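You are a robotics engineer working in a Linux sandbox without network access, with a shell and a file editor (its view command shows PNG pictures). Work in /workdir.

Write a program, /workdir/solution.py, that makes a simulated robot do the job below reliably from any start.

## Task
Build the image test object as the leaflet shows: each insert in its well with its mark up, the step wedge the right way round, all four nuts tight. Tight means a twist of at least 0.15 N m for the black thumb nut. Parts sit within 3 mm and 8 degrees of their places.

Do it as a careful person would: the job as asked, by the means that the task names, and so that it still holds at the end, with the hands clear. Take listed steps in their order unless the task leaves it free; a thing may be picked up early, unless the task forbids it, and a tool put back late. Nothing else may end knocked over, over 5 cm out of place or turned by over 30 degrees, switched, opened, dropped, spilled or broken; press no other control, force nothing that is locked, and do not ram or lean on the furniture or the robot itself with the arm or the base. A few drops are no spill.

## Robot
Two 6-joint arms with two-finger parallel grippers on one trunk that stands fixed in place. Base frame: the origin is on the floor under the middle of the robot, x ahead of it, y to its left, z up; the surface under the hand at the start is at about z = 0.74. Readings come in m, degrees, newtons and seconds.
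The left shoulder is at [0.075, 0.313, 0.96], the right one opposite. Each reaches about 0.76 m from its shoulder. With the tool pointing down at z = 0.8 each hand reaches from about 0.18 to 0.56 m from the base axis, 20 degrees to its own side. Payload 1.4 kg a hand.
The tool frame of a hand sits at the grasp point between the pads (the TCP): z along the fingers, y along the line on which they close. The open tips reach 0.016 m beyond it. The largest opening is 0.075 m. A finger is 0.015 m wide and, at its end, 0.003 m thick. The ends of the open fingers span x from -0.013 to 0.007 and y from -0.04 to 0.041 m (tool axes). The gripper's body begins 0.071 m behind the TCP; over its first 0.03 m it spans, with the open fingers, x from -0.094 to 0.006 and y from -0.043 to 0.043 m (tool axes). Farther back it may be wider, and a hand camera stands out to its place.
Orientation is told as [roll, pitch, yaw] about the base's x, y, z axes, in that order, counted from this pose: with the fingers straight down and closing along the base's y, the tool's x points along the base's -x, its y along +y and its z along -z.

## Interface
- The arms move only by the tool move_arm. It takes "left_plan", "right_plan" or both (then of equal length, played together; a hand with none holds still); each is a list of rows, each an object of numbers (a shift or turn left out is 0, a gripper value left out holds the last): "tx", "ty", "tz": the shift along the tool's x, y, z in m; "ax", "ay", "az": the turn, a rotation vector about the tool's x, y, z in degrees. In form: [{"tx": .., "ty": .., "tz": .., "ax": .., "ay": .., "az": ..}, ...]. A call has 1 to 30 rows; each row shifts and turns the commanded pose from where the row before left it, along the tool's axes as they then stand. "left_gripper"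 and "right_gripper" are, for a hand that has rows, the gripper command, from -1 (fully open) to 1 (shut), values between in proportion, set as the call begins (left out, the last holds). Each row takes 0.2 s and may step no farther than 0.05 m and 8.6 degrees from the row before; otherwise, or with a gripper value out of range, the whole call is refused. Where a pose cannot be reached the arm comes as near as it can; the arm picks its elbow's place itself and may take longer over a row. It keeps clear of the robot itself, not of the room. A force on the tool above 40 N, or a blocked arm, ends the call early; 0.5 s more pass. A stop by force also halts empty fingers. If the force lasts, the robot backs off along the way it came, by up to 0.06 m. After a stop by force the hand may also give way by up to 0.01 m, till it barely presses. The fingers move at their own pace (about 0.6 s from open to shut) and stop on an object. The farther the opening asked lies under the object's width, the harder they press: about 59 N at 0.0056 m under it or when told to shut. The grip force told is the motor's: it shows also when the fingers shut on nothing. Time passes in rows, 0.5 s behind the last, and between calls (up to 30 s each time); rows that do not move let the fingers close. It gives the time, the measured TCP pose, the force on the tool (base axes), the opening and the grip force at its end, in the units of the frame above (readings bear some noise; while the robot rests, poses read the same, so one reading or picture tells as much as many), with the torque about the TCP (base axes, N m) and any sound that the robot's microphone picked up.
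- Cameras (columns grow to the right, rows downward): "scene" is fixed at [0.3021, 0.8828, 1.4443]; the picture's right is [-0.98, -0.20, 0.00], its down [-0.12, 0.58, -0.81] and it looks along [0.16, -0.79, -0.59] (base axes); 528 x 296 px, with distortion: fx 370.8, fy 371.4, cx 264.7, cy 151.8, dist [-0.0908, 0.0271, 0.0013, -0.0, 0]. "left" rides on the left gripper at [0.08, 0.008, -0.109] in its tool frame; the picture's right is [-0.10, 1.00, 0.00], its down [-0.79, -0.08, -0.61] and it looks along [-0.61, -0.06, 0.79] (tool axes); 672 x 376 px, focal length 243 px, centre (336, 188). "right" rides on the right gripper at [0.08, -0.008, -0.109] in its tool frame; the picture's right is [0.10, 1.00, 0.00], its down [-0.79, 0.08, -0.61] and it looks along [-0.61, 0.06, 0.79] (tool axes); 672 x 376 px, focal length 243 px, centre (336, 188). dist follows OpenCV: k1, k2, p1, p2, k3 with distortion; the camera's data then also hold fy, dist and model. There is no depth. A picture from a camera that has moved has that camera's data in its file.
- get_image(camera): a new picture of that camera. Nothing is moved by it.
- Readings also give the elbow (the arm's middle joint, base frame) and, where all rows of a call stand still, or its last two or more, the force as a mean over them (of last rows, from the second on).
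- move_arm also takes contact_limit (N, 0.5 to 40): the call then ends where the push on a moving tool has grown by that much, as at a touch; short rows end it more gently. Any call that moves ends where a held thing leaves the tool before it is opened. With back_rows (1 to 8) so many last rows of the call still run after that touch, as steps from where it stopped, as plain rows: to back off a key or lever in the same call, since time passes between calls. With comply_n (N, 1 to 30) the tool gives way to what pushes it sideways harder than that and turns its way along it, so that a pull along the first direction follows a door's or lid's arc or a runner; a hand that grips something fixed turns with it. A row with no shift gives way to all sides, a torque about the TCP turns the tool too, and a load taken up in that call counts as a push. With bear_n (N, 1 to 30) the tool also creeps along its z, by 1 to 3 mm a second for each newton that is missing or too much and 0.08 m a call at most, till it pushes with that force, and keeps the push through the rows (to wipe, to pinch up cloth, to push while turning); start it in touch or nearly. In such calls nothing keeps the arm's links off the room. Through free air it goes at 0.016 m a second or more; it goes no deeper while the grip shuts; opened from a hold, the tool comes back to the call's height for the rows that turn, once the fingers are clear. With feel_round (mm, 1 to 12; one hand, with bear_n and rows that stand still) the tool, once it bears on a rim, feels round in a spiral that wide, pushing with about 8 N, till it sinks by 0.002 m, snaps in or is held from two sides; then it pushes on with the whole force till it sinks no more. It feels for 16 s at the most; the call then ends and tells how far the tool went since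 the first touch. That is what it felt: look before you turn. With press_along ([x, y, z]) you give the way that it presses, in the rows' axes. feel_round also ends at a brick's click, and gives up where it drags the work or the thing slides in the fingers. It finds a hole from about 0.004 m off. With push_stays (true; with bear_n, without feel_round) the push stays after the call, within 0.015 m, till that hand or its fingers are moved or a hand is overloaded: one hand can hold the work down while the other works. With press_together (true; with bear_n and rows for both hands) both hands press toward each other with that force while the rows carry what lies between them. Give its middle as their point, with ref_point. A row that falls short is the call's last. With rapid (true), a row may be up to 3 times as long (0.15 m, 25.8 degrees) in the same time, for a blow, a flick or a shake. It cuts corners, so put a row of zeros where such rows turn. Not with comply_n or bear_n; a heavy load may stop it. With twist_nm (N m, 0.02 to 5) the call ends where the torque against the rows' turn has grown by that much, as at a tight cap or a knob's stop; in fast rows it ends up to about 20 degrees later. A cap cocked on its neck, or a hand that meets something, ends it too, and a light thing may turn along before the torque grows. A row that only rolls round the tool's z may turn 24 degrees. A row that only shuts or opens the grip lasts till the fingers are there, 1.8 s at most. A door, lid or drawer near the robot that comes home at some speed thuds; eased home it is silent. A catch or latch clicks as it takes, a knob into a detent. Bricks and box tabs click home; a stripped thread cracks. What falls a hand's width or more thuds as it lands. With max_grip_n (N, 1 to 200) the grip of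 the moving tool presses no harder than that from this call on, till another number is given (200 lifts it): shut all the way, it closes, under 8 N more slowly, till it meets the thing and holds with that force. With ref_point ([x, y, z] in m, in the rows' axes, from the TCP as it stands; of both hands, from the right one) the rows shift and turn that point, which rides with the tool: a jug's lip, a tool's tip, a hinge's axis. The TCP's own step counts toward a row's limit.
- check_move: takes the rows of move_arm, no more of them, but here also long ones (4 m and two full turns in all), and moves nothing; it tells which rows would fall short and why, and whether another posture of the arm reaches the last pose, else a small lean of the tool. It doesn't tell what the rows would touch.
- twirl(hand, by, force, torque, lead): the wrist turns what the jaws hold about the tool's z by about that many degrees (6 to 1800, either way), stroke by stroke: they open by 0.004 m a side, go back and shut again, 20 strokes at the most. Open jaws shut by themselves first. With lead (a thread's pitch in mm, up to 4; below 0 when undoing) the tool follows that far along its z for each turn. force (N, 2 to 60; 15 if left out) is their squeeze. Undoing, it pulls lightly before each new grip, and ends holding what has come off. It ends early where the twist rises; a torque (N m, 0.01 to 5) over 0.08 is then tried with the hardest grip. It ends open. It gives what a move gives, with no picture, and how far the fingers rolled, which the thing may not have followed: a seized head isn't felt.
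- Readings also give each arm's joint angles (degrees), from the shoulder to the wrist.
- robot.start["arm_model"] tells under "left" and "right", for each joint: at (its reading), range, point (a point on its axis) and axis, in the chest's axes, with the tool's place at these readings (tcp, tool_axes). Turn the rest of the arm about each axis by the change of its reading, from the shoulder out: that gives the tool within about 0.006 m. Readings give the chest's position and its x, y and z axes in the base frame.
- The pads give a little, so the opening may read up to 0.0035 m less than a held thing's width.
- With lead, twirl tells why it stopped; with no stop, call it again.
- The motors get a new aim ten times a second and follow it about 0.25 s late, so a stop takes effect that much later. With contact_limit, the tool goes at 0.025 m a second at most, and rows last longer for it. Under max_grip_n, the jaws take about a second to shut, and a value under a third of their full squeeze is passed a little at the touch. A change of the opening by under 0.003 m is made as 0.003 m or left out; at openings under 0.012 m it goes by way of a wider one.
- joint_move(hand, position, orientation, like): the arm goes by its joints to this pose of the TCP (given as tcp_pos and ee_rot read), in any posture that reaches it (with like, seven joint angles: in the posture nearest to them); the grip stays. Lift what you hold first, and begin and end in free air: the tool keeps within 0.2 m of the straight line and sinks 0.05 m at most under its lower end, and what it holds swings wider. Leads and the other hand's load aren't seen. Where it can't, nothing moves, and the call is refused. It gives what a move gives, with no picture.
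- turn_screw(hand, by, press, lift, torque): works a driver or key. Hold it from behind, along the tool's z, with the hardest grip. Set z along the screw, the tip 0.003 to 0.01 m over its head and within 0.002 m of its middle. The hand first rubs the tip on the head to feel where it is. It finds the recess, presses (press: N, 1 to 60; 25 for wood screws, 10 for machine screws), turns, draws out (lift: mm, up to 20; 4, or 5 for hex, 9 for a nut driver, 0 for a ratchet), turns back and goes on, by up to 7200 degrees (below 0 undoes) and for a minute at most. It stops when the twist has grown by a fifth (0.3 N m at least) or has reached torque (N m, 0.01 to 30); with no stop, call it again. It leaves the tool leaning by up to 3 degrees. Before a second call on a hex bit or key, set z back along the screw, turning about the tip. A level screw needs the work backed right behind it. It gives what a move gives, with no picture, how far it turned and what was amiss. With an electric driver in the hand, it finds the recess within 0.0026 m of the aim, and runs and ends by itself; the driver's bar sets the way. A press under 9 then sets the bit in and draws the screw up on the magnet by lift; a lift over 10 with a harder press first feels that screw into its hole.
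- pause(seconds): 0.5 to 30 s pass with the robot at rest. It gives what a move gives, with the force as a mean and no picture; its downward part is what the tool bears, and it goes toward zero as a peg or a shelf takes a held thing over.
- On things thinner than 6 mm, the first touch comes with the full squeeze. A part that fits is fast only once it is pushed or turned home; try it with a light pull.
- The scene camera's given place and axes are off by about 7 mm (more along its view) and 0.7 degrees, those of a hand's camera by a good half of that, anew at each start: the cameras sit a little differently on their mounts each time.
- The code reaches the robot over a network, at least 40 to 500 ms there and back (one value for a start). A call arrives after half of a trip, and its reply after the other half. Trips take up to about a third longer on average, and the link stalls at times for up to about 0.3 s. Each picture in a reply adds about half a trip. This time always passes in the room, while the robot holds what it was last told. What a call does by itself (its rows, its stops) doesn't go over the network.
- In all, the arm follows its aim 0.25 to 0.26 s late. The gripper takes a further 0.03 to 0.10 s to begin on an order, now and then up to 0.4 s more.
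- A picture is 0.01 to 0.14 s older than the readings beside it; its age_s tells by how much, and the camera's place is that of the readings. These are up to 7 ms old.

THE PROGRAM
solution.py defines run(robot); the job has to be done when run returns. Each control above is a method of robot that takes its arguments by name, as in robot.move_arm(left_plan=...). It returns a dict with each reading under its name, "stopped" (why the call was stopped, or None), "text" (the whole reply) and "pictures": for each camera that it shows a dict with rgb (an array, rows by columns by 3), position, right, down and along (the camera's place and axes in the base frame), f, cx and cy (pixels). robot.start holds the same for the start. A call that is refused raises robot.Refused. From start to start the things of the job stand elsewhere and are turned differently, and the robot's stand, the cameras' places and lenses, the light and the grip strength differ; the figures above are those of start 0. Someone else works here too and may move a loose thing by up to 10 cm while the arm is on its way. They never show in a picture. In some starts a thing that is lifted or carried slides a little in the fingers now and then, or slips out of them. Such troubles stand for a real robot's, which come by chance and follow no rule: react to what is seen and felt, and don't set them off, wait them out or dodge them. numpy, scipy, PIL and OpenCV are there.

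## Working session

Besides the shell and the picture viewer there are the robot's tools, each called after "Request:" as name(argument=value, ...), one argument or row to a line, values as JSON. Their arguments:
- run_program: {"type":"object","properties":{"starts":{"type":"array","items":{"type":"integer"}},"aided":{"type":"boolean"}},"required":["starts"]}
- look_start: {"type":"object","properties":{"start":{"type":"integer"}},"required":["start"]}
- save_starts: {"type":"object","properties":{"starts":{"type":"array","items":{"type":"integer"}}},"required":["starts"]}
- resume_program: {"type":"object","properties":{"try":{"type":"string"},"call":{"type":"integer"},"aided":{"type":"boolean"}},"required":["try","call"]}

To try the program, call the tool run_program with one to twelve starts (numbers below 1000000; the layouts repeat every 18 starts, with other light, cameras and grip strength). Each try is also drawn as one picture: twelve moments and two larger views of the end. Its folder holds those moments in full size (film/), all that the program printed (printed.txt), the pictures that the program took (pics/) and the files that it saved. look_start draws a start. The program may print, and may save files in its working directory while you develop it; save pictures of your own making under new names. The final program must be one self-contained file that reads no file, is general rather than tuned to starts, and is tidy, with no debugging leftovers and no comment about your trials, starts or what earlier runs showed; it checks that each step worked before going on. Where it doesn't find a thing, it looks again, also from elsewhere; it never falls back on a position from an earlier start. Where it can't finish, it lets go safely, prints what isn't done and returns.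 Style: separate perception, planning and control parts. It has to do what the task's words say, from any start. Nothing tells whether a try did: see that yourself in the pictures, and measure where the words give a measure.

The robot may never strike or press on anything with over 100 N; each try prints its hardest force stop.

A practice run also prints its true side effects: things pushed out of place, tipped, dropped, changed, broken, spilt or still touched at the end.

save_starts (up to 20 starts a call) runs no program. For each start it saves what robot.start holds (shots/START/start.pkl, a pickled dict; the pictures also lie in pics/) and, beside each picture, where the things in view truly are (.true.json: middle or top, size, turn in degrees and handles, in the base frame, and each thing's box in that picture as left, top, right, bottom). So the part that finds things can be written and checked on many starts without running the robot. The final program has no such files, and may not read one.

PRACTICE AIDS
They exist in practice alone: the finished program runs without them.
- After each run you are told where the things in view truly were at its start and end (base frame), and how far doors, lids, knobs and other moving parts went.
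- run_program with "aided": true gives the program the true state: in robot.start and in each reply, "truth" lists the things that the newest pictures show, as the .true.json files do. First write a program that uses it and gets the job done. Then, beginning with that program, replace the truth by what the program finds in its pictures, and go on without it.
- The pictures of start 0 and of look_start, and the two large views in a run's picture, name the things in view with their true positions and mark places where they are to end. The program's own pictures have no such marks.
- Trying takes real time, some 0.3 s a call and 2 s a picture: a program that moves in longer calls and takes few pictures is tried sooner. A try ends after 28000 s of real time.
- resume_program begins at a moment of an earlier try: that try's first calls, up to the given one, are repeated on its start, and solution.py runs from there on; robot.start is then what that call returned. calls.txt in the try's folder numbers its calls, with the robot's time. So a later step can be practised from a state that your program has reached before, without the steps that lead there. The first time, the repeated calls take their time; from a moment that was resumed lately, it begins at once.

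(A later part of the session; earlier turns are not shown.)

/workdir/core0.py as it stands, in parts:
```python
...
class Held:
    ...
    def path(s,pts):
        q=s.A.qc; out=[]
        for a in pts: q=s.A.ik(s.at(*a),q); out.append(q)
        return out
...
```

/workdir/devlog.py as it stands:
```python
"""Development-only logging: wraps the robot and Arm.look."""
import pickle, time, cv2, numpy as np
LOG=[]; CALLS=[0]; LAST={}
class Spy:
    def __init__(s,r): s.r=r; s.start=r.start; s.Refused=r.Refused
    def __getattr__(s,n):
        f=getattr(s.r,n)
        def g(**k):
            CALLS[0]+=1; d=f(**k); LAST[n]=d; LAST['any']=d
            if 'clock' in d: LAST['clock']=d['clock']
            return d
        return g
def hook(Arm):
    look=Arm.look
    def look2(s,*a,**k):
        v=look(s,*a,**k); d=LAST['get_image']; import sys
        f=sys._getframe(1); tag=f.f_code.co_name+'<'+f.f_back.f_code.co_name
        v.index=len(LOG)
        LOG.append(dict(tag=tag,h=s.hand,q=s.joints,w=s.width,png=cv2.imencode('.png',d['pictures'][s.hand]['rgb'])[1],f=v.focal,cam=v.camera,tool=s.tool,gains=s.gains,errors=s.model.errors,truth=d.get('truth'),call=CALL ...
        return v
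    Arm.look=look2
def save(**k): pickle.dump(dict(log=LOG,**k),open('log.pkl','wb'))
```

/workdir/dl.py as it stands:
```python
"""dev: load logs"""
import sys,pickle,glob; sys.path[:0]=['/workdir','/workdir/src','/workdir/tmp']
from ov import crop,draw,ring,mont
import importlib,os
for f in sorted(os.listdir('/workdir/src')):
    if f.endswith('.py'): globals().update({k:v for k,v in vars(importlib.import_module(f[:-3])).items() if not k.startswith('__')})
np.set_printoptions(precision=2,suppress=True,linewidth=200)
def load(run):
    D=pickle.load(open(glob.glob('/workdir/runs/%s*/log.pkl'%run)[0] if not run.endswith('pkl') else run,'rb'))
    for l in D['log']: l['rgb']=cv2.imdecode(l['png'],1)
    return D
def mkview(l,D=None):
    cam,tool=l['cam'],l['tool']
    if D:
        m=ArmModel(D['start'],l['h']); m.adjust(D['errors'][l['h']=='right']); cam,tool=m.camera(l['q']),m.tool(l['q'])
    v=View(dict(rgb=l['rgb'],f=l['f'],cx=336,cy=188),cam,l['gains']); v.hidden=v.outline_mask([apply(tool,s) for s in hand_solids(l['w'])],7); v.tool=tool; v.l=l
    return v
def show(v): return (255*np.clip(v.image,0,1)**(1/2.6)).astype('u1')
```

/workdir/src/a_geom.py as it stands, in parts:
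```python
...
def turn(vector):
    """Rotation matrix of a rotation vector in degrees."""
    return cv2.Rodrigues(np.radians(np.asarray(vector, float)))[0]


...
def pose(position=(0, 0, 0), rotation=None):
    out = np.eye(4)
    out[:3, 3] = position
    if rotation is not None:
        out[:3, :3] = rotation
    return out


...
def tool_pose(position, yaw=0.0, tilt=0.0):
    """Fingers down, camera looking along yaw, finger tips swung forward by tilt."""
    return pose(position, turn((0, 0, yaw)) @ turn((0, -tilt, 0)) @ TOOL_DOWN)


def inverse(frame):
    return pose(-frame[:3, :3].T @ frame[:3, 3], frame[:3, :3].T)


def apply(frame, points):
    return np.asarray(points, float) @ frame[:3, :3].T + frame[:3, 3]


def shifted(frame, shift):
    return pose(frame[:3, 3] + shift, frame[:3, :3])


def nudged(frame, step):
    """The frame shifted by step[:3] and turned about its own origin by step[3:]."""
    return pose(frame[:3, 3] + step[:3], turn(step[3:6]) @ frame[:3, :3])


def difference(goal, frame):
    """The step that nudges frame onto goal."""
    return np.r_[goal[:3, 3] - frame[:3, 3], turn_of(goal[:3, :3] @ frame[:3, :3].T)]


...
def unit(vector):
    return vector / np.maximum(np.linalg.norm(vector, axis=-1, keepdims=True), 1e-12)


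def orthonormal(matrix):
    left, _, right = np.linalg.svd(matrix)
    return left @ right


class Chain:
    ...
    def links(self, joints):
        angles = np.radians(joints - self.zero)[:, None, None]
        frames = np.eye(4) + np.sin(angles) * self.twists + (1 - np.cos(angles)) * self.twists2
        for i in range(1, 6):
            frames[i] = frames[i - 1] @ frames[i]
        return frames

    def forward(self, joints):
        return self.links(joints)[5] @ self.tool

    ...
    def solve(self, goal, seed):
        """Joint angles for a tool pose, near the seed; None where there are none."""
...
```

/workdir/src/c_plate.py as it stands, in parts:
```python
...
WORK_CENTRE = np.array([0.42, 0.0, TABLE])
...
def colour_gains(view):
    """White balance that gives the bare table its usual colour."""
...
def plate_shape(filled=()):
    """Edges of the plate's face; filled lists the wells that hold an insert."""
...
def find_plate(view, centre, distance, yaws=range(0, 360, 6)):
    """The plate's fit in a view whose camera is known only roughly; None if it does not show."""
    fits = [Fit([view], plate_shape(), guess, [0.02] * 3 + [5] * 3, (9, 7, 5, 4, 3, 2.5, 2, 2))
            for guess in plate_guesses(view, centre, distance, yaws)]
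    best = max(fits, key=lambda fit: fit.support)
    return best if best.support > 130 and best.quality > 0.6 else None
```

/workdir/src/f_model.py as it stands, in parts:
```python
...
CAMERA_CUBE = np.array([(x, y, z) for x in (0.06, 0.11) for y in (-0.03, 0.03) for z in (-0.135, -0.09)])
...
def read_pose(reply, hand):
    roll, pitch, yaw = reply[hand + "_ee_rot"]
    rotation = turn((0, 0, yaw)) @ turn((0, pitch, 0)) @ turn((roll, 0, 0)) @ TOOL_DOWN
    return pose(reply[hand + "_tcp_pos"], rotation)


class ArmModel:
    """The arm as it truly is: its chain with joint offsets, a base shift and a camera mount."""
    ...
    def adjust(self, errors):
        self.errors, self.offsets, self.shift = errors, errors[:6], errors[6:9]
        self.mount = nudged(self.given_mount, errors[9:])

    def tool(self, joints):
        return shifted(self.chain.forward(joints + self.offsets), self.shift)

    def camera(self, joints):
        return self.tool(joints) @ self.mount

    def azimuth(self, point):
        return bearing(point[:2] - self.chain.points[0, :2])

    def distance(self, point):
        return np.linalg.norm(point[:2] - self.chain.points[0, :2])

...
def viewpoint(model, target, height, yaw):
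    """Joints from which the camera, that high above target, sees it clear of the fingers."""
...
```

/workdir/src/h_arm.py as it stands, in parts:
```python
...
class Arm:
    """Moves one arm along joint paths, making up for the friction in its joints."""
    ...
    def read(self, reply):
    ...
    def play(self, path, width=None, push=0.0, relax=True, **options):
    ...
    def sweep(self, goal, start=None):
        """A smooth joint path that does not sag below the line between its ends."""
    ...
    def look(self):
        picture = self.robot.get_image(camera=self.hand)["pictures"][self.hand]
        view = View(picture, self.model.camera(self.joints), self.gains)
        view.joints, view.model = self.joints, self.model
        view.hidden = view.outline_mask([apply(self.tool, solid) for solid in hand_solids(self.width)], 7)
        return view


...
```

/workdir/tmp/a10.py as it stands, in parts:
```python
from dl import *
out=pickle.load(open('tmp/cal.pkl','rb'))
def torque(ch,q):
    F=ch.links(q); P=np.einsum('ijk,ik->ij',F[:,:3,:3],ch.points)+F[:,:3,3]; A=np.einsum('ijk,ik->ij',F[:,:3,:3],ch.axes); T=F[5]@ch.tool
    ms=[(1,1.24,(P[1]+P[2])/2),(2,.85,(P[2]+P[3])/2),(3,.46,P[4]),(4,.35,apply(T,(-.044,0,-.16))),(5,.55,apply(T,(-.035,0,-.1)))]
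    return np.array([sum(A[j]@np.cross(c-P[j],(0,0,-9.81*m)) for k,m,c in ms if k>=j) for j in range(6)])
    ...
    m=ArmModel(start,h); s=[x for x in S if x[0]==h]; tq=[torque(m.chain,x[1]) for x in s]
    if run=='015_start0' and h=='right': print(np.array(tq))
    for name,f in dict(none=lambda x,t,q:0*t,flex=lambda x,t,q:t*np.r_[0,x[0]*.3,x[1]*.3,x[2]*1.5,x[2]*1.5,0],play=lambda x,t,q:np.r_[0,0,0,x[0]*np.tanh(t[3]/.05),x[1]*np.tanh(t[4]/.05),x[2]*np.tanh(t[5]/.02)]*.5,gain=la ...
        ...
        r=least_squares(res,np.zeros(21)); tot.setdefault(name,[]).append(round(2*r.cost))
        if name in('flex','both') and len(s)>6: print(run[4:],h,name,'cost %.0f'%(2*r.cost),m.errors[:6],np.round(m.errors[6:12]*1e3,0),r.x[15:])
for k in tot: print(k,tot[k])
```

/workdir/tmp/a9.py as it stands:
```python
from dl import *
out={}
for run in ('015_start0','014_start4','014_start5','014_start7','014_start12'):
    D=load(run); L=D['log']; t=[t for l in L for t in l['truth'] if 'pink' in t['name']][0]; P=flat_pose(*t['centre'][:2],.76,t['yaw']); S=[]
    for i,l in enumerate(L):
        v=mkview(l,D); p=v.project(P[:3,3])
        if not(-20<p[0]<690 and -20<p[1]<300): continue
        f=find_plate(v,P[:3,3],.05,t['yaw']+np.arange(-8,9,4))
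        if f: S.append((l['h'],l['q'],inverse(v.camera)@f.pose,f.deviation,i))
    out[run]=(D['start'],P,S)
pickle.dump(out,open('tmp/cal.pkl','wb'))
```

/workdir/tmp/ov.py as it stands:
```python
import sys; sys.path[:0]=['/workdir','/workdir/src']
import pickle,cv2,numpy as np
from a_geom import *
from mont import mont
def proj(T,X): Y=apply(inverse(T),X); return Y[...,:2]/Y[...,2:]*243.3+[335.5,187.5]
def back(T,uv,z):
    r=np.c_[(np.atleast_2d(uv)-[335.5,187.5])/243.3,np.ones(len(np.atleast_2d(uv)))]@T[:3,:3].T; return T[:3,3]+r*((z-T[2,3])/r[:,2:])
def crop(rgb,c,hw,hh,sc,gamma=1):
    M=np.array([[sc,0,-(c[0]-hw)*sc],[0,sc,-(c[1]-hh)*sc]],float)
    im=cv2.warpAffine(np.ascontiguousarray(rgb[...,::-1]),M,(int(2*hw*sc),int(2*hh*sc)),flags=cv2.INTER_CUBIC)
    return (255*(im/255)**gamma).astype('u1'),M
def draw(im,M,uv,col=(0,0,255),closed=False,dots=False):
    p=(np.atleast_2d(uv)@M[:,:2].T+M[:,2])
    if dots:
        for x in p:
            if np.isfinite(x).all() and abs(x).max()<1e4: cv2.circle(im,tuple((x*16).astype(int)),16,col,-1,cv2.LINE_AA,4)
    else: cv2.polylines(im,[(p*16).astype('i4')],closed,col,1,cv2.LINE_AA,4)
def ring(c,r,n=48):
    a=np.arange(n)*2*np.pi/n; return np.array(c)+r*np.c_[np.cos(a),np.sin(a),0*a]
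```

```bash
cd /workdir; cat > solution.py <<'E'
import sys; sys.path[:0]=['/workdir','/workdir/src']
from h_arm import *
from d_parts import *
import devlog; devlog.hook(Arm)
np.set_printoptions(precision=2,suppress=True,linewidth=200)
def run(robot):
    robot=devlog.Spy(robot); arms=[Arm(robot,h) for h in ('left','right')]; L,R=arms; S=[]
    def go(a,q,**k): a.play(a.sweep(q),**k)
    def park(a): go(a,np.array([-25,15,90,70,90,0.]))
    rng=np.random.default_rng(1)
    try:
        park(L); a=R; m=a.model
        go(a,viewpoint(m,np.array([.47,0,.76]),.27,m.azimuth(WORK_CENTRE)+m.side*30)); v=a.look(); a.gains=colour_gains(v); v.image*=np.float32(a.gains); devlog.LOG[-1]['gains']=a.gains
        P=find_plate(v,WORK_CENTRE,.2).pose; Q=[]
        while len(Q)<36:
            p=np.array([rng.uniform(.3,.58),rng.uniform(-.2,.15),rng.uniform(.84,.98)]); T=tool_pose(p,m.azimuth(p)+rng.uniform(-100,100),rng.uniform(-15,35))
            c=apply(inverse(T@m.mount),P[:3,3]); uv=c[:2]/c[2]*243
            if c[2]<.05 or abs(uv[0])>200 or not -140<uv[1]<-30 or np.linalg.norm(c)>.33 or apply(T,CAMERA_CUBE)[:,0].min()<.2 or apply(T,CAMERA_CUBE)[:,2].min()<.83: continue
            q=m.solve(T,elbow=22)
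            if q is not None and (q[2]>60 or rng.random()<.25): Q.append(q)
        while Q:
            q=Q.pop(int(np.argmin([np.abs(x-a.aim).max() for x in Q]))); go(a,q); a.look()
    finally: devlog.save(errors=[a.model.errors for a in arms],start=robot.start)
E
```

```text
(no output)
```

Request:
run_program(
  starts=[0,9],
  aided=true,
)

```text
start 0: the program ran to its end; ended at 92 s after 77 calls; force stops 0; side effects: none; picture: runs/016_start0/film.png
truly, at the start (base frame, m): pink insert plate middle [0.534, 0.039, 0.766], turned 111.0 degrees; blue fibre insert middle [0.545, 0.29, 0.758], turned -90.0 degrees; yellow speck insert middle [0.649, 0.356, 0.758], turned -90.0 degrees; green mass insert middle [0.597, 0.224, 0.758], turned -90.0 degrees; green mass insert middle [0.649, 0.29, 0.758], turned -90.0 degrees; blue fibre insert middle [0.597, 0.356, 0.758], turned -90.0 degrees; yellow speck insert middle [0.545, 0.224, 0.758], turned -90.0 degrees; yellow speck insert middle [0.597, 0.29, 0.758], turned -90.0 degrees; green mass insert middle [0.545, 0.356, 0.758], turned -90.0 degrees; blue fibre insert middle [0.649, 0.224, 0.758], turned -90.0 degrees; step wedge middle [0.441, 0.254, 0.758], turned 0.0 degrees; clear cover plate middle [0.545, -0.176, 0.753], turned 0.0 degrees; red contrast plug middle [0.282, -0.231, 0.751], turned 0.0 degrees; white spacer middle [0.493, 0.356, 0.753], turned -90.0 degrees; white spacer middle [0.493, 0.29, 0.753], turned -90.0 degrees; white spacer middle [0.493, 0.224, 0.753], turned -90.0 degrees
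truly, at the end (base frame, m): pink insert plate middle [0.534, 0.039, 0.766], turned 111.0 degrees; blue fibre insert middle [0.545, 0.29, 0.758], turned -90.0 degrees; yellow speck insert middle [0.649, 0.356, 0.758], turned -90.0 degrees; green mass insert middle [0.597, 0.224, 0.758], turned -90.0 degrees; green mass insert middle [0.649, 0.29, 0.758], turned -90.0 degrees; blue fibre insert middle [0.597, 0.356, 0.758], turned -90.0 degrees; yellow speck insert middle [0.545, 0.224, 0.758], turned -90.0 degrees; yellow speck insert middle [0.597, 0.29, 0.758], turned -90.0 degrees; green mass insert middle [0.545, 0.356, 0.758], turned -90.0 degrees; blue fibre insert middle [0.649, 0.224, 0.758], turned -90.0 degrees; step wedge middle [0.441, 0.254, 0.758], turned 0.0 degrees; clear cover plate middle [0.545, -0.176, 0.753], turned 0.0 degrees; red contrast plug middle [0.282, -0.231, 0.751], turned 0.0 degrees; white spacer middle [0.493, 0.356, 0.753], turned -90.0 degrees; white spacer middle [0.493, 0.29, 0.753], turned -90.0 degrees; white spacer middle [0.493, 0.224, 0.753], turned -90.0 degrees

start 9: the program ran to its end; ended at 85 s after 77 calls; force stops 0; side effects: none; picture: runs/016_start9/film.png
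truly, at the start (base frame, m): pink insert plate middle [0.467, -0.003, 0.766], turned -78.0 degrees; blue fibre insert middle [0.545, 0.24, 0.758], turned -90.0 degrees; yellow speck insert middle [0.649, 0.306, 0.758], turned -90.0 degrees; green mass insert middle [0.597, 0.174, 0.758], turned -90.0 degrees; green mass insert middle [0.649, 0.24, 0.758], turned -90.0 degrees; blue fibre insert middle [0.597, 0.306, 0.758], turned -90.0 degrees; yellow speck insert middle [0.545, 0.174, 0.758], turned -90.0 degrees; yellow speck insert middle [0.597, 0.24, 0.758], turned -90.0 degrees; green mass insert middle [0.545, 0.306, 0.758], turned -90.0 degrees; blue fibre insert middle [0.649, 0.174, 0.758], turned -90.0 degrees; step wedge middle [0.441, 0.204, 0.758], turned 0.0 degrees; clear cover plate middle [0.551, -0.211, 0.753], turned -2.0 degrees; red contrast plug middle [0.444, -0.315, 0.755], turned -92.0 degrees; white spacer middle [0.493, 0.306, 0.753], turned -90.0 degrees; white spacer middle [0.493, 0.24, 0.753], turned -90.0 degrees; white spacer middle [0.493, 0.174, 0.753], turned -90.0 degrees
truly, at the end (base frame, m): pink insert plate middle [0.467, -0.003, 0.766], turned -78.0 degrees; blue fibre insert middle [0.545, 0.24, 0.758], turned -90.0 degrees; yellow speck insert middle [0.649, 0.306, 0.758], turned -90.0 degrees; green mass insert middle [0.597, 0.174, 0.758], turned -90.0 degrees; green mass insert middle [0.649, 0.24, 0.758], turned -90.0 degrees; yellow speck insert middle [0.545, 0.174, 0.758], turned -90.0 degrees; yellow speck insert middle [0.597, 0.24, 0.758], turned -90.0 degrees; blue fibre insert middle [0.649, 0.174, 0.758], turned -90.0 degrees; step wedge middle [0.441, 0.204, 0.758], turned 0.0 degrees; clear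 cover plate middle [0.551, -0.211, 0.753], turned -2.0 degrees; red contrast plug middle [0.444, -0.315, 0.755], turned -92.0 degrees; white spacer middle [0.493, 0.174, 0.753], turned -90.0 degrees; black thumb nut middle [0.652, -0.322, 0.751], turned -92.0 degrees; black thumb nut middle [0.548, -0.319, 0.751], turned -92.0 degrees; black thumb nut middle [0.496, -0.317, 0.751], turned -92.0 degrees; cover tray middle [0.55, -0.245, 0.746], turned -92.0 degrees
```

```bash
cd /workdir; sed -i "s/for run in (.*):/for run in ('016_start0','016_start9'):/; s/cal.pkl/cal2.pkl/" tmp/a9.py; ./r a9; cat > tmp/a12.py <<'E'
from dl import *
import copy
exec(open('tmp/a10.py').read().split('tot={}')[0].replace('cal.pkl','cal2.pkl'))
for run,(start,P,S) in out.items():
    m=ArmModel(start,'right'); s=S; tq=[torque(m.chain,x[1]) for x in s]; print(run,len(s),np.ptp([x[1] for x in s],axis=0))
    def fit(use):
        def parts(x): return {k:x[15+6*i:21+6*i] if k in use else np.zeros(6) for i,k in enumerate(('flex','gain','tilt','link','foc','play'))}
        def res(x,raw=False):
            m.adjust(x[:15]*m.SPREADS*np.array([1,2,2,1,1,1]+[1]*9)); r=[]; p=parts(x)
            for (_,q,seen,dev,i),t in zip(s,tq):
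                qq=q+m.offsets+t*p['flex']*np.array([0,.3,.3,1.5,1.5,0])+p['gain']*(q-[30,40,70,50,90,0])*.02+p['play']*.5*np.tanh(t/.05)*[0,0,0,1,1,0]
                F=m.chain.links(qq); T=F[5]@m.chain.tool
                T=shifted(T,F[1][:3,:3]@unit(m.chain.points[2]-m.chain.points[1])*p['link'][0]*.003+F[2][:3,:3]@unit(m.chain.points[3]-m.chain.points[2])*p['link'][1]*.003+F[3][:3,:3]@(p['link'][2:5]*.002))
                T=pose((0,0,0),turn((*p['tilt'][:2]*.5,0)))@shifted(T,-m.chain.points[0]); T=shifted(T,m.chain.points[0]+m.shift)
                se=seen.copy(); se[2,3]*=1+.01*p['foc'][0]
                d=difference(T@m.mount@se,P); r.append(d if raw else d/np.hypot(2*dev,np.array([.0006]*3+[.15]*3)))
            return np.array(r) if raw else np.r_[np.concatenate(r),x[:6],x[6:9]*.3,x[9:]]
        r=least_squares(res,np.zeros(51),loss='soft_l1',f_scale=3); R=res(r.x,1)*np.array([1e3]*3+[1]*3)
        print(use,'cost %.0f'%(2*r.cost),'rms',R.std(0),'\n    ',m.errors[:6],np.round(m.errors[6:12]*1e3,0),{k:np.round(v,2).tolist() for k,v in parts(r.x).items() if k in use})
    for use in ((),('flex',),('gain',),('tilt',),('link',),('flex','gain','tilt','link','foc','play')): fit(use)
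E
./r a12
```

```text
016_start0 37 [ 32.65  34.3   65.99  52.86  63.18 187.79]
() cost 1018 rms [3.11 1.97 1.97 0.24 0.31 0.16] 
     [ 0.14  1.75 -3.24  6.72  1.19 -0.16] [16. -3. -3.  0.  1.  2.] {}
('flex',) cost 755 rms [2.69 1.53 1.37 0.2  0.22 0.16] 
     [ 0.11 -4.15  3.07  7.44  1.28 -0.18] [ 22.   1. -18.  -0.   2.   2.] {'flex': [-0.0, 1.23, -3.81, 1.11, -0.27, 0.0]}
('gain',) cost 727 rms [2.64 1.5  1.3  0.21 0.22 0.21] 
     [ 0.23  0.63 -3.27  7.79  1.28 -0.15] [ 18.  -1. -15.  -1.   2.  -0.] {'gain': [-0.65, 1.22, -0.11, -0.44, 0.3, 0.04]}
('tilt',) cost 858 rms [2.82 1.54 1.68 0.22 0.33 0.15] 
     [ 0.16  5.38 -4.01  6.35  1.13 -0.13] [15. -5. -2. -0.  1.  1.] {'tilt': [2.9, -4.28, 0.0, 0.0, 0.0, 0.0]}
('link',) cost 757 rms [2.36 1.48 1.62 0.25 0.3  0.16] 
     [ 0.21  3.28 -4.5   6.37  1.24 -0.08] [22.  6. -1. -1.  2.  0.] {'link': [-1.8, -2.66, -0.2, -2.79, 2.75, 0.0]}
('flex', 'gain', 'tilt', 'link', 'foc', 'play') cost 452 rms [1.67 1.08 0.79 0.12 0.13 0.16] 
     [ 0.24 11.35  2.61  2.19  1.28 -0.02] [21.  7. 12. -0.  2.  1.] {'flex': [-0.0, -2.32, -4.08, 2.38, 0.65, 0.0], 'gain': [0.17, 3.63, -0.15, 1.19, 1.51, -0.01], 'tilt': [1.13, -1.53, 0.0, -0.0, -0.0, -0.0], 'link': [-1.09, -0.56, -3.73, -6.21, 0.68, 0.0], 'foc': [0.05, -0.0, -0.0, -0.0, 0.0, -0.0], 'play': [0.0, -0.0, 0.0, 0.97, 1.0, 0.0]}
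016_start9 37 [ 37.12  52.65  76.77  51.06  56.63 195.28]
() cost 236 rms [0.52 0.89 1.   0.14 0.1  0.09] 
     [ 0.12  0.32  0.13 -0.85  0.38  1.74] [-2. -3. -1. -4.  2.  2.] {}
('flex',) cost 166 rms [0.52 0.65 0.8  0.12 0.08 0.09] 
     [ 0.16 -1.39 -0.38 -0.66  0.5   1.78] [ 0. -1. -4. -5.  1.  2.] {'flex': [0.0, 0.34, 0.81, 0.06, -0.0, 0.0]}
('gain',) cost 182 rms [0.54 0.61 0.9  0.13 0.09 0.09] 
     [ 0.15 -0.72  0.72 -0.27  0.46  1.78] [ 1. -1. -7. -5.  2.  1.] {'gain': [0.05, 0.5, -0.18, -0.34, 0.12, -0.0]}
('tilt',) cost 72 rms [0.4  0.51 0.37 0.1  0.08 0.06] 
     [ 0.19  1.04  0.24 -1.   -0.19  1.87] [-1. -3. -1. -5.  1.  2.] {'tilt': [-0.58, -2.13, 0.0, 0.0, 0.0, 0.0]}
('link',) cost 162 rms [0.41 0.57 0.85 0.16 0.09 0.1 ] 
     [-0.    0.55 -0.25 -0.73  0.5   1.62] [ 1. -3. -4. -5.  1.  2.] {'link': [0.4, -0.48, -2.16, 0.58, 0.83, 0.0]}
('flex', 'gain', 'tilt', 'link', 'foc', 'play') cost 47 rms [0.33 0.44 0.19 0.06 0.05 0.06] 
     [ 0.17 -0.05  0.47 -1.14 -0.07  1.84] [ 0. -2. -1. -4.  1.  3.] {'flex': [-0.0, 0.22, 0.0, 0.34, 0.23, -0.0], 'gain': [-0.01, 0.1, 0.18, 0.28, 0.17, 0.01], 'tilt': [-0.63, -1.76, -0.0, -0.0, 0.0, -0.0], 'link': [-0.05, 0.01, -0.38, 0.06, -0.1, -0.0], 'foc': [-0.0, -0.0, -0.0, -0.0, 0.0, -0.0], 'play': [0.0, 0.0, -0.0, 0.07, 0.21, 0.0]}
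```

```bash
cd /workdir; cat > tmp/a13.py <<'E'
from dl import *
import matplotlib; matplotlib.use('Agg'); import matplotlib.pyplot as plt
E
python3 -c "import matplotlib" 2>&1; cat > tmp/a13.py <<'E'
from dl import *
out=pickle.load(open('tmp/cal2.pkl','rb'))
start,P,S=out['016_start0']; m=ArmModel(start,'right'); m9=ArmModel(out['016_start9'][0],'right')
for k in (m,m9):
    q=np.array([0,40,70,50,90,0.]); F=k.chain.links(q); print(np.round((np.einsum('ijk,ik->ij',F[:,:3,:3],k.chain.points)+F[:,:3,3])*1e3,1).tolist(),np.round(k.chain.forward(q)[:3,3]*1e3,1))
def res(x):
    m.adjust(x*m.SPREADS*np.array([1,2,2,1,1,1]+[1]*9))
    return np.r_[np.concatenate([difference(m.camera(q)@seen,P)/np.array([.001]*3+[.15]*3) for _,q,seen,dev,i in S]),x]
res(least_squares(res,np.zeros(15)).x); last=S[0][1]
for _,q,seen,dev,i in sorted(S,key=lambda s:s[1][1]):
    d=difference(P@inverse(seen),m.camera(q)); Rz=turn((0,0,-q[0]))
    print(i,np.round(q).astype(int),np.round(Rz@d[:3]*1e3,1),Rz@d[3:],np.sign(q-S[i-1][1]).astype(int)[1:4])
E
./r a13
```

```text
Traceback (most recent call last):
  File "<string>", line 1, in <module>
    import matplotlib
ModuleNotFoundError: No module named 'matplotlib'
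[[60.0, -299.7, 919.0], [80.0, -299.6, 959.9], [249.7, -299.7, 1162.1], [500.4, -299.6, 1134.7], [562.9, -299.6, 1078.7], [537.8, -299.7, 1032.0]] [ 541.3 -299.6  893.9]
[[59.9, -300.0, 919.3], [79.9, -299.9, 960.2], [249.6, -300.0, 1162.5], [500.3, -299.9, 1135.0], [562.7, -300.0, 1079.0], [537.8, -300.0, 1032.3]] [ 541.2 -300.   894.2]
35 [ 29  28  91  50  59 -69] [-2.1  1.9 -0.2] [ 0.05 -0.09  0.1 ] [-1  1 -1]
6 [44 29 91 28 88 -3] [-2.5 -2.2 -1.1] [-0.2  -0.08  0.13] [-1  1 -1]
16 [ 44  29  98  34  75 -35] [-3.2 -2.6 -0.2] [-0.34 -0.03 -0.08] [-1  1 -1]
22 [ 38  29  93  39 118  54] [-2.2 -1.7 -0.6] [-0.07 -0.32  0.01] [-1  1 -1]
7 [38 33 83 34 88 -3] [-1.1 -0.2 -0.1] [-0.03 -0.14  0.22] [ 1 -1  1]
17 [ 24  34  84  32  84 -10] [-1.4  1.7 -0.4] [ 0.39 -0.13  0.1 ] [ 1 -1 -1]
21 [ 26  35  74  59 101  40] [ 1.1  1.4 -0.2] [ 0.28 -0.39  0.12] [-1  1  1]
15 [ 28  35  81  40  69 -39] [-1.   0.9 -0.1] [ 0.13 -0.13  0.01] [-1  1 -1]
5 [38 36 79 31 95  8] [-0.9 -0.7 -0.4] [-0.06 -0.06  0.17] [-1  1 -1]
18 [24 37 71 38 88 -3] [ 0.   1.6 -0.2] [ 0.36 -0.2   0.04] [ 1 -1  1]
31 [ 38  37  61  74  72 -66] [ 1.4 -0.5  0.1] [-0.07 -0.11 -0.12] [-1  1  1]
36 [ 20  38  78  69  57 -98] [0.2 3.1 0.8] [ 0.28 -0.38  0.03] [ 1 -1  1]
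19 [ 41  38  82  30 102  19] [-1.5 -1.7 -0.1] [-0.1  -0.03  0.16] [ 1  1 -1]
32 [ 42  38  66  76  90 -76] [ 1.2  0.2 -0.7] [-0.03 -0.33 -0.13] [1 1 1]
28 [33 39 65 77 97 90] [ 2.1 -2.  -0.7] [-0.31 -0.51 -0.18] [-1  1  1]
4 [37 39 68 41 98 12] [0.4 0.1 0.3] [-0.02 -0.1   0.23] [-1  1 -1]
20 [ 31  40  69  57 101  37] [1.3 1.  0.3] [ 0.1  -0.31  0.19] [ 1 -1  1]
8 [40 40 74 35 86 -7] [-0.5 -1.4  0.6] [-0.08 -0.    0.14] [ 1 -1  1]
25 [ 46  41  62  65 114  62] [ 1.7 -1.3 -0.2] [-0.32 -0.11  0.17] [-1  1  1]
12 [ 40  41  58  61  76 -32] [1.1 0.4 0. ] [-0.09  0.02  0.06] [-1  1  1]
13 [ 39  42  63  56  75 -37] [ 0.9 -0.1  0.6] [-0.17 -0.02 -0.03] [ 1  1 -1]
9 [ 50  43  71  37  85 -10] [-0.9 -4.1 -0.3] [-0.38  0.08  0.03] [ 1 -1  1]
27 [29 45 62 75 83 85] [ 0.1 -1.8 -0.8] [-0.07 -0.27 -0.03] [-1  1 -1]
11 [ 45  45  56  52  84 -12] [ 0.7 -1.5  0.1] [-0.12  0.15  0.02] [-1 -1  1]
33 [ 39  45  64  71  97 -87] [1.2 2.1 0.2] [ 0.19 -0.35  0.02] [ 1 -1 -1]
23 [ 46  45  70  49 120  60] [ 0.2 -3.   1. ] [-0.35 -0.12  0.02] [ 1 -1  1]
14 [ 22  47  64  49  67 -45] [-2.6  3.7  0.2] [ 0.27  0.25 -0.04] [ 1  1 -1]
30 [ 38  47  60  68  81 -59] [ 0.2  1.4 -0.4] [ 0.08 -0.09 -0.09] [-1  1 -1]
26 [29 48 47 80 97 53] [-0.5 -0.2 -1.7] [ 0.2   0.11 -0.29] [ 1 -1  1]
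10 [ 48  48  60  49  84 -13] [ 1.6 -2.1  0.9] [-0.36 -0.04  0.11] [ 1 -1  1]
24 [ 53  50  55  58 114  51] [ 1.8 -3.5  0.2] [-0.51  0.02  0.17] [ 1 -1  1]
34 [ 50  51  53  79  97 -68] [ 1.8 -0.6 -0.3] [-0.04 -0.31 -0.17] [ 1 -1  1]
3 [43 53 50 47 95  9] [-1.3  0.8 -0.5] [-0.03  0.36  0.12] [-1  1 -1]
2 [23 53 44 59 96 13] [-4.4  2.7 -2.8] [ 0.44  0.59 -0.17] [-1  1 -1]
0 [39 54 36 81 95 28] [-1.   2.5 -2.2] [-0.01  0.71 -0.28] [ 1 -1  1]
1 [ 38  61  40  61 100  27] [-3.8  2.2 -2.1] [ 0.15  0.75 -0.16] [ 1  1 -1]
29 [ 49  62  32  77  86 -24] [-2.3  3.  -3.4] [ 0.08  0.8  -0.49] [ 1 -1  1]
```

```bash
cd /workdir; cat > tmp/a12.py <<'E'
from dl import *
exec(open('tmp/a10.py').read().split('tot={}')[0].replace('cal.pkl','cal2.pkl'))
old=pickle.load(open('tmp/cal.pkl','rb'))['015_start0'][2]
for run,(start,P,S) in list(out.items())[:1]:
    m=ArmModel(start,'right'); s=S+[x for x in old if x[0]=='right' and x[4]<19]; tq=[torque(m.chain,x[1]) for x in s]
    K=('flex','gain','tilt','link','quad','cub','ax1','ax2')
    def fit(use):
        def parts(x): 
            p={k:np.zeros(6) for k in K}; p.update({k:x[15+6*i:21+6*i] for i,k in enumerate(use)}); return p
        def res(x,raw=False):
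            m.adjust(x[:15]*m.SPREADS*np.array([1,2,2,2,1,1]+[1]*9)); r=[]; p=parts(x)
            for (_,q,seen,dev,i),t in zip(s,tq):
                u=(q-[30,40,70,50,90,0])/40
                qq=q+m.offsets+t*p['flex']*np.array([0,.3,.3,1.5,1.5,0])+p['gain']*u+p['quad']*u*u+p['cub']*u**3
                F=m.chain.links(qq); T=F[5]@m.chain.tool
                T=shifted(T,F[1][:3,:3]@unit(m.chain.points[2]-m.chain.points[1])*p['link'][0]*.003+F[2][:3,:3]@unit(m.chain.points[3]-m.chain.points[2])*p['link'][1]*.003+F[3][:3,:3]@(p['link'][2:5]*.002))
                T=pose((0,0,0),turn((*p['tilt'][:2],0)))@shifted(T,-m.chain.points[0]); T=shifted(T,m.chain.points[0]+m.shift)
                d=difference(T@m.mount@seen,P); r.append(d if raw else d/np.hypot(2*dev,np.array([.0006]*3+[.15]*3)))
            return np.array(r) if raw else np.r_[np.concatenate(r),x[:6],x[6:9]*.3,x[9:]]
        r=least_squares(res,np.zeros(15+6*len(use)),loss='soft_l1',f_scale=3); R=res(r.x,1)*np.array([1e3]*3+[1]*3)
        print(use,'cost %.0f'%(2*r.cost),'rms',R.std(0),'\n    ',m.errors[:6],np.round(m.errors[6:12]*1e3,0),{k:np.round(v,2).tolist() for k,v in parts(r.x).items() if k in use})
    for use in (('tilt',),('tilt','flex'),('tilt','gain'),('tilt','gain','quad'),('gain','quad'),('tilt','gain','quad','cub'),('tilt','flex','gain','quad','link')): fit(use)
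E
./r a12
```

```text
('tilt',) cost 1410 rms [3.36 2.14 2.05 0.32 0.44 0.2 ] 
     [-0.02  6.42 -5.37  6.79  1.46 -0.29] [10. -4. -1.  0.  1.  0.] {'tilt': [1.64, -2.06, 0.0, 0.0, 0.0, 0.0]}
('tilt', 'flex') cost 1169 rms [2.85 1.74 2.43 0.21 0.36 0.2 ] 
     [ 0.04  1.16 -0.7   7.25  1.54 -0.23] [ 16.  -1. -10.   0.   1.   3.] {'flex': [-0.0, 0.94, -2.56, 1.0, 0.7, 0.0], 'tilt': [1.44, -1.69, -0.0, 0.0, 0.0, 0.0]}
('tilt', 'gain') cost 1142 rms [2.95 1.74 2.1  0.22 0.26 0.31] 
     [ 0.08  3.83 -4.6   7.49  1.56 -0.27] [ 13.  -2. -11.  -1.   1.  -2.] {'gain': [-0.57, 0.67, -0.18, -0.26, 0.19, 0.02], 'tilt': [1.08, -1.16, 0.0, 0.0, -0.0, 0.0]}
('tilt', 'gain', 'quad') cost 728 rms [2.06 1.66 1.23 0.16 0.19 0.25] 
     [ 0.03  3.63 -2.64  5.94  1.33 -0.32] [15. -2. -1. -0.  1.  2.] {'gain': [-0.33, -0.34, -1.02, -0.39, -0.13, 0.08], 'tilt': [1.06, -1.36, -0.0, -0.0, 0.0, -0.0], 'quad': [-0.2, -0.33, 0.98, -0.75, 0.17, 0.05]}
('gain', 'quad') cost 835 rms [2.1  1.71 1.56 0.27 0.19 0.3 ] 
     [ 0.07  1.72 -2.34  5.81  1.24 -0.28] [15. -2. -1. -0.  1.  0.] {'gain': [-0.59, -0.34, -1.03, -0.32, 0.15, 0.07], 'quad': [-0.16, -0.3, 0.94, -0.62, 0.19, 0.04]}
('tilt', 'gain', 'quad', 'cub') cost 492 rms [1.61 1.34 0.99 0.15 0.2  0.21] 
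     [-0.    3.16 -2.53  6.15  1.23 -0.34] [16. -1. -3. -0.  2.  2.] {'gain': [-0.4, -0.45, -0.76, -0.71, -0.67, -0.01], 'tilt': [0.97, -1.34, 0.0, -0.0, -0.0, -0.0], 'quad': [-0.28, -0.72, 1.49, -0.27, 0.41, 0.05], 'cub': [0.85, 0.12, -0.58, 0.24, 0.84, 0.02]}
('tilt', 'flex', 'gain', 'quad', 'link') cost 578 rms [1.8  1.63 0.98 0.14 0.17 0.18] 
     [ 0.16  4.06 -3.26  3.42  1.27 -0.12] [20.  7. 13. -1.  2.  1.] {'flex': [-0.0, 0.19, 0.14, 1.81, 0.96, -0.0], 'gain': [0.23, 0.96, 0.73, 1.74, 0.14, 0.04], 'tilt': [0.88, -1.15, -0.0, -0.0, -0.0, -0.0], 'link': [-3.55, -1.84, 1.27, -2.47, 0.14, 0.0], 'quad': [-0.44, 0.07, 0.75, -0.4, 0.16, 0.03]}
```

```bash
cd /workdir; cat > tmp/a14.py <<'E'
from dl import *
exec(open('tmp/a10.py').read().split('tot={}')[0].replace('cal.pkl','cal2.pkl'))
old=pickle.load(open('tmp/cal.pkl','rb'))['015_start0'][2]
start,P,S=out['016_start0']; m=ArmModel(start,'right'); old=[x for x in old if x[0]=='right' and x[4]<19]
print('repeat',S[0][1],old[0][1],difference(S[0][2],old[0][2])*np.array([1e3]*3+[1]*3))
D=load('016_start0'); 
for f in (233,238,243.3,248,253):
    r=[]
    for _,q,seen,dev,i in S[1:25:2]:
        v=mkview(D['log'][i]); v.focal=f; g=Fit([v],plate_shape(),v.camera@seen,[.02]*3+[5]*3,(6,4,3,2,2,2)); r.append(np.sqrt(np.mean(np.minimum(g.misses**2,1))))
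    print(f,np.mean(r))
for s in (S,S+old):
    tq=np.array([torque(m.chain,x[1]) for x in s]); c=m.chain
    for use in ('geo','geo flex','geo sin','sin','sin2'):
        def res(x,raw=False):
            r=[]; mount=nudged(m.given_mount,x[:6]*m.SPREADS[9:]); G=[]
            for j in range(6):
                e=x[6+6*j:12+6*j]*np.array([.003]*3+[1]*3)*(1 if 'geo' in use else 0 if j else 1)*(3 if j==0 else 1); G.append(pose(c.points[j]+e[:3],turn(e[3:]))@pose(-c.points[j]))
            for (_,q,seen,dev,i),t in zip(s,tq):
                k=3 if 'sin2' in use else 1
                qq=q+3*x[42:48]+('flex' in use)*t*x[48:54]*np.array([0,.3,.3,1.5,1.5,0])+('sin' in use)*2*(x[48:54]*np.sin(k*np.radians(q))+x[54:60]*np.cos(k*np.radians(q)))
                a=np.radians(qq-c.zero)[:,None,None]; F=np.eye(4)+np.sin(a)*c.twists+(1-np.cos(a))*c.twists2; T=np.eye(4)
                for j in range(6): T=T@G[j]@F[j]
                d=difference(T@c.tool@mount@seen,P); r.append(d if raw else d/np.hypot(2*dev,np.array([.0006]*3+[.15]*3)))
            return np.array(r) if raw else np.r_[np.concatenate(r),x]
        r=least_squares(res,np.zeros(60),max_nfev=12); R=res(r.x,1)*np.array([1e3]*3+[1]*3); print(len(s),use,'cost %.0f'%(2*r.cost),R.std(0),np.round(r.x[42:],1) if 'geo' not in use else '')
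E
./r a14
```

```text
repeat [38.54 53.54 36.33 81.21 94.91 28.48] [38.75 52.57 37.31 81.43 94.92 28.64] [-0.43 -0.13 -5.22  0.12 -0.    0.  ]
233 0.3664463615541731
238 0.2692782200472001
243.3 0.21716712975655497
248 0.26639146546517695
253 0.356910181286163
37 geo cost 847 [1.94 1.42 1.49 0.18 0.3  0.15] 
37 geo flex cost 614 [1.58 1.15 1.09 0.17 0.25 0.14] 
37 geo sin cost 302 [1.07 1.   0.66 0.14 0.11 0.15] 
37 sin cost 437 [1.43 1.11 0.78 0.13 0.14 0.19] [ 0.1  0.6  1.1  2.3  0.8 -0.  -0.5  0.5 -3.3 -0.5 -0.5  0.1 -0.2  0.9 -0.6  0.4  0.3 -0.2]
37 sin2 cost 490 [1.58 1.06 0.9  0.14 0.16 0.22] [ 0.   1.3 -1.2  2.4  0.6 -0.1 -0.   0.1  0.3  0.2  0.1 -0.   0.1 -0.1  0.3  0.1 -0.1 -0.1]
46 geo cost 1325 [2.18 1.86 2.05 0.19 0.41 0.19] 
46 geo flex cost 1241 [2.19 1.76 2.17 0.14 0.41 0.2 ] 
46 geo sin cost 724 [1.64 1.77 1.04 0.17 0.25 0.22] 
46 sin cost 969 [2.03 1.72 1.29 0.19 0.23 0.26] [-0.1  0.8  0.3  0.9  0.7 -0.  -0.   0.5 -2.3  1.2 -0.3  0.1  0.5  0.9 -0.2  1.3  0.1 -0.1]
46 sin2 cost 869 [1.87 1.42 1.64 0.19 0.29 0.27] [-0.   1.4 -1.7  2.7  0.5 -0.1  0.1  0.2  0.2  0.2  0.1 -0.   0.1 -0.4  0.4 -0.1 -0.  -0. ]
```

```bash
cd /workdir; sed -i "s/truth=d.get('truth'),/truth=d.get('truth'),raw={k:x for k,x in s.reply.items() if k.startswith(s.hand)},pic={k:x for k,x in d['pictures'][s.hand].items() if k!='rgb'},/" devlog.py; sed -i 's/default_rng(1)/default_rng(2)/' solution.py
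```

```text
(no output)
```

Request:
run_program(
  starts=[0],
  aided=true,
)

```text
start 0: the program ran to its end; ended at 94 s after 77 calls; force stops 0; side effects: none; picture: runs/017_start0/film.png
truly, at the start (base frame, m): pink insert plate middle [0.534, 0.039, 0.766], turned 111.0 degrees; blue fibre insert middle [0.545, 0.29, 0.758], turned -90.0 degrees; yellow speck insert middle [0.649, 0.356, 0.758], turned -90.0 degrees; green mass insert middle [0.597, 0.224, 0.758], turned -90.0 degrees; green mass insert middle [0.649, 0.29, 0.758], turned -90.0 degrees; blue fibre insert middle [0.597, 0.356, 0.758], turned -90.0 degrees; yellow speck insert middle [0.545, 0.224, 0.758], turned -90.0 degrees; yellow speck insert middle [0.597, 0.29, 0.758], turned -90.0 degrees; green mass insert middle [0.545, 0.356, 0.758], turned -90.0 degrees; blue fibre insert middle [0.649, 0.224, 0.758], turned -90.0 degrees; step wedge middle [0.441, 0.254, 0.758], turned 0.0 degrees; clear cover plate middle [0.545, -0.176, 0.753], turned 0.0 degrees; red contrast plug middle [0.282, -0.231, 0.751], turned 0.0 degrees; white spacer middle [0.493, 0.356, 0.753], turned -90.0 degrees; white spacer middle [0.493, 0.29, 0.753], turned -90.0 degrees; white spacer middle [0.493, 0.224, 0.753], turned -90.0 degrees
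truly, at the end (base frame, m): pink insert plate middle [0.534, 0.039, 0.766], turned 111.0 degrees; blue fibre insert middle [0.545, 0.29, 0.758], turned -90.0 degrees; yellow speck insert middle [0.649, 0.356, 0.758], turned -90.0 degrees; green mass insert middle [0.597, 0.224, 0.758], turned -90.0 degrees; green mass insert middle [0.649, 0.29, 0.758], turned -90.0 degrees; blue fibre insert middle [0.597, 0.356, 0.758], turned -90.0 degrees; yellow speck insert middle [0.545, 0.224, 0.758], turned -90.0 degrees; yellow speck insert middle [0.597, 0.29, 0.758], turned -90.0 degrees; green mass insert middle [0.545, 0.356, 0.758], turned -90.0 degrees; blue fibre insert middle [0.649, 0.224, 0.758], turned -90.0 degrees; step wedge middle [0.441, 0.254, 0.758], turned 0.0 degrees; clear cover plate middle [0.545, -0.176, 0.753], turned 0.0 degrees; red contrast plug middle [0.282, -0.231, 0.751], turned 0.0 degrees; white spacer middle [0.493, 0.356, 0.753], turned -90.0 degrees; white spacer middle [0.493, 0.29, 0.753], turned -90.0 degrees; white spacer middle [0.493, 0.224, 0.753], turned -90.0 degrees
```

```bash
cd /workdir; sed -i "s/for run in (.*):/for run in ('017_start0',):/; s/cal2.pkl/cal3.pkl/" tmp/a9.py; ./r a9; cat > tmp/a15.py <<'E'
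from dl import *
D=load('017_start0'); m=ArmModel(D['start'],'right'); A=[]
for l in D['log']:
    q=np.array(l['raw']['right_joint angles'])[JOINTS]; R=read_pose(l['raw'],'right'); p=l['pic']; C=pose(p['position'],orthonormal(np.array([p['right'],p['down'],p['along']]).T))
    A.append(np.r_[l['q']-q,difference(R,m.chain.forward(q))*np.array([1e3]*3+[1]*3),difference(C,R@m.given_mount)*np.array([1e3]*3+[1]*3)])
A=np.array(A); print(A.mean(0)); print(A.std(0)); print(np.abs(A).max(0))
E
./r a15
```

```text
[-0.03 -0.02  0.02  0.02  0.   -0.02  0.08 -0.35  0.08 -0.    0.01 -0.   -0.24 -0.1  -0.1  -0.02 -0.01 -0.  ]
[0.03 0.03 0.02 0.03 0.02 0.02 0.24 0.24 0.27 0.04 0.05 0.05 0.41 0.31 0.36 0.06 0.06 0.06]
[0.09 0.1  0.07 0.09 0.05 0.06 0.56 0.82 0.64 0.12 0.09 0.12 1.59 0.62 1.98 0.21 0.17 0.15]
```

```bash
cd /workdir; cat > tmp/a16.py <<'E'
from dl import *
exec(open('tmp/a10.py').read().split('tot={}')[0])
rows=[]
for f,run in (('cal2','016_start0'),('cal3','017_start0'),('cal','015_start0')):
    start,P,S=pickle.load(open('tmp/%s.pkl'%f,'rb'))[run]; m=ArmModel(start,'right'); L=load(run)['log']
    for h,q,seen,dev,i in S:
        if h!='right' or dev[2]>.0004 or (f=='cal' and i>18): continue
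        true=P@inverse(seen)@inverse(m.given_mount); d=difference(true,m.chain.forward(q)); Rz=turn((0,0,-q[0]))
        rows.append((q,np.r_[Rz@d[:3]*1e3,Rz@d[3:]],np.sign(q-L[i-1]['q']),torque(m.chain,q),L[i]['clock'],int(run[:3]),m.chain.forward(q)))
print(len(rows)); Q=np.array([r[0] for r in rows]); E=np.array([r[1] for r in rows])
F={}
for j in range(6):
    u=(Q[:,j]-Q[:,j].mean())/30; F['q%d'%j]=u; F['q%d^2'%j]=u*u; F['q%d^3'%j]=u**3; F['dir%d'%j]=np.array([r[2][j] for r in rows]); F['tq%d'%j]=np.array([r[3][j] for r in rows])
    for k in range(j): F['q%dq%d'%(k,j)]=u*F['q%d'%k]
F['clock']=np.array([r[4] for r in rows])/100; F['r']=np.array([m.distance(r[6][:3,3]) for r in rows])*10; F['z']=np.array([r[6][2,3] for r in rows])*10; F['1/sin']=1/np.sin(np.radians(Q[:,2]))
for k in (16,17): F['run%d'%k]=np.array([r[5]==k for r in rows])*1.
for c,name in enumerate('dr dlat dz rollr pitch yaw'.split()):
    sel=[]; out=''
    for it in range(6):
        def sc(ks):
            A=np.c_[np.ones(len(rows)),np.array([F[k] for k in ks]).T]; x=np.linalg.lstsq(A,E[:,c],rcond=None)[0]; return (E[:,c]-A@x).std(),x
        k=min((k for k in F if k not in sel),key=lambda k:sc(sel+[k])[0]); sel.append(k); out+=' %s>%.2f'%(k,sc(sel)[0])
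    print(name,'mean %.1f sd %.2f'%(E[:,c].mean(),E[:,c].std()),out,sc(sel)[1][1:])
for r in sorted(rows,key=lambda r:r[0][2])[::3]: print(np.round(r[0]).astype(int),r[1])
E
./r a16
```

```text
82
dr mean -5.8 sd 4.50  1/sin>2.72 q0>2.12 q5>1.71 q0q2>1.30 q1>1.18 q2^2>1.06 [-6.79 -3.95  0.87 -3.32 -6.09 -1.71]
dlat mean -13.1 sd 4.32  q0>1.65 q5^2>1.44 q0q1>1.27 q2>1.05 q5>0.88 dir0>0.84 [-10.7   -0.31   6.38  -1.21  -0.36  -0.28]
dz mean -9.3 sd 3.71  tq3>2.22 1/sin>1.20 q0q3>1.06 q5^2>0.93 dir5>0.86 clock>0.82 [-17.28  -8.44   1.19  -0.4    0.39   1.32]
rollr mean -1.2 sd 0.32  q0>0.23 q4>0.13 1/sin>0.12 q0q1>0.11 q0^2>0.09 q4q5>0.08 [-0.86  0.4   0.23  0.34 -0.28 -0.05]
pitch mean 5.4 sd 0.43  1/sin>0.28 r>0.19 q5^2>0.15 q0q3>0.15 q0q4>0.14 q4^3>0.13 [ 1.1   0.17 -0.07 -0.17  0.46  0.13]
yaw mean 0.1 sd 0.23  tq3>0.15 1/sin>0.09 dir0>0.08 tq4>0.08 q0q1>0.07 dir4>0.07 [-0.81 -0.47 -0.04 -0.53  0.16 -0.03]
[ 34  69  23  73  79 -37] [-22.83  -8.5  -16.78  -1.14   6.73  -0.35]
[39 54 36 81 95 28] [-12.24 -10.89  -9.4   -1.02   6.18   0.02]
[39 53 37 81 95 29] [-11.74 -11.53  -8.87  -0.97   6.07  -0.04]
[ 40  61  42  49 101  26] [-12.59 -13.68 -16.96  -0.92   6.24  -0.36]
[29 48 47 80 97 53] [ -6.75 -11.85  -7.17  -0.69   5.48   0.1 ]
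[27 48 52 77 94 62] [ -5.63 -11.97  -7.04  -0.68   5.36   0.18]
[ 45  45  56  52  84 -12] [ -7.15 -15.46 -11.93  -1.43   5.61  -0.07]
[ 40  41  58  61  76 -32] [ -6.83 -13.09  -9.23  -1.52   5.39   0.12]
[ 48  48  60  49  84 -13] [ -6.88 -16.7   -9.66  -1.68   5.43   0.1 ]
[ 33  44  61  63 111  59] [ -2.43 -12.95  -6.52  -0.97   5.19   0.19]
[ 35  44  61  47  81 -16] [ -5.59 -10.88 -12.07  -1.33   5.61  -0.03]
[ 46  41  62  65 114  62] [ -3.84 -17.    -5.98  -1.24   5.32   0.36]
[ 39  45  64  71  97 -87] [ -5.21 -14.04  -2.49  -1.34   4.94   0.52]
[34 42 64 41 89 -1] [ -2.64 -10.33 -12.85  -1.17   5.46   0.01]
[33 39 65 77 97 90] [ -0.58 -15.72  -4.6   -1.14   4.64   0.29]
[ 26  41  66  61  67 -62] [-5.55 -9.28 -7.09 -1.32  5.33  0.21]
[37 39 68 41 98 12] [ -2.33 -12.53 -11.91  -1.15   5.44   0.02]
[38 43 70 40 89 -2] [ -3.55 -14.25 -10.12  -1.32   5.4    0.01]
[ 22  40  72  62  60 -78] [-3.97 -7.82 -5.14 -1.31  4.95  0.32]
[40 40 74 35 86 -7] [ -4.11 -14.43 -11.69  -1.35   5.47  -0.03]
[23 43 77 29 94  7] [  0.08  -7.07 -10.99  -0.8    5.32  -0.07]
[ 34  38  80  43 106  38] [ -1.56 -12.33  -7.11  -0.95   5.26   0.33]
[ 41  38  82  30 102  19] [ -3.22 -15.34 -11.35  -1.2    5.51   0.  ]
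[ 44  33  84  33  80 -17] [ -5.54 -16.44 -11.7   -1.67   5.49  -0.15]
[ 43  28  90  35  81 -17] [ -5.36 -15.91 -10.43  -1.55   5.42  -0.08]
[ 45  35  92  20  79 -16] [ -5.31 -17.32 -12.98  -1.67   5.45  -0.26]
[ 44  29  98  34  75 -35] [ -6.63 -17.32  -8.3   -1.77   5.32  -0.01]
[  3  18 137 -16  90   3] [  3.05   1.31 -14.29  -0.25   5.16  -0.39]
```

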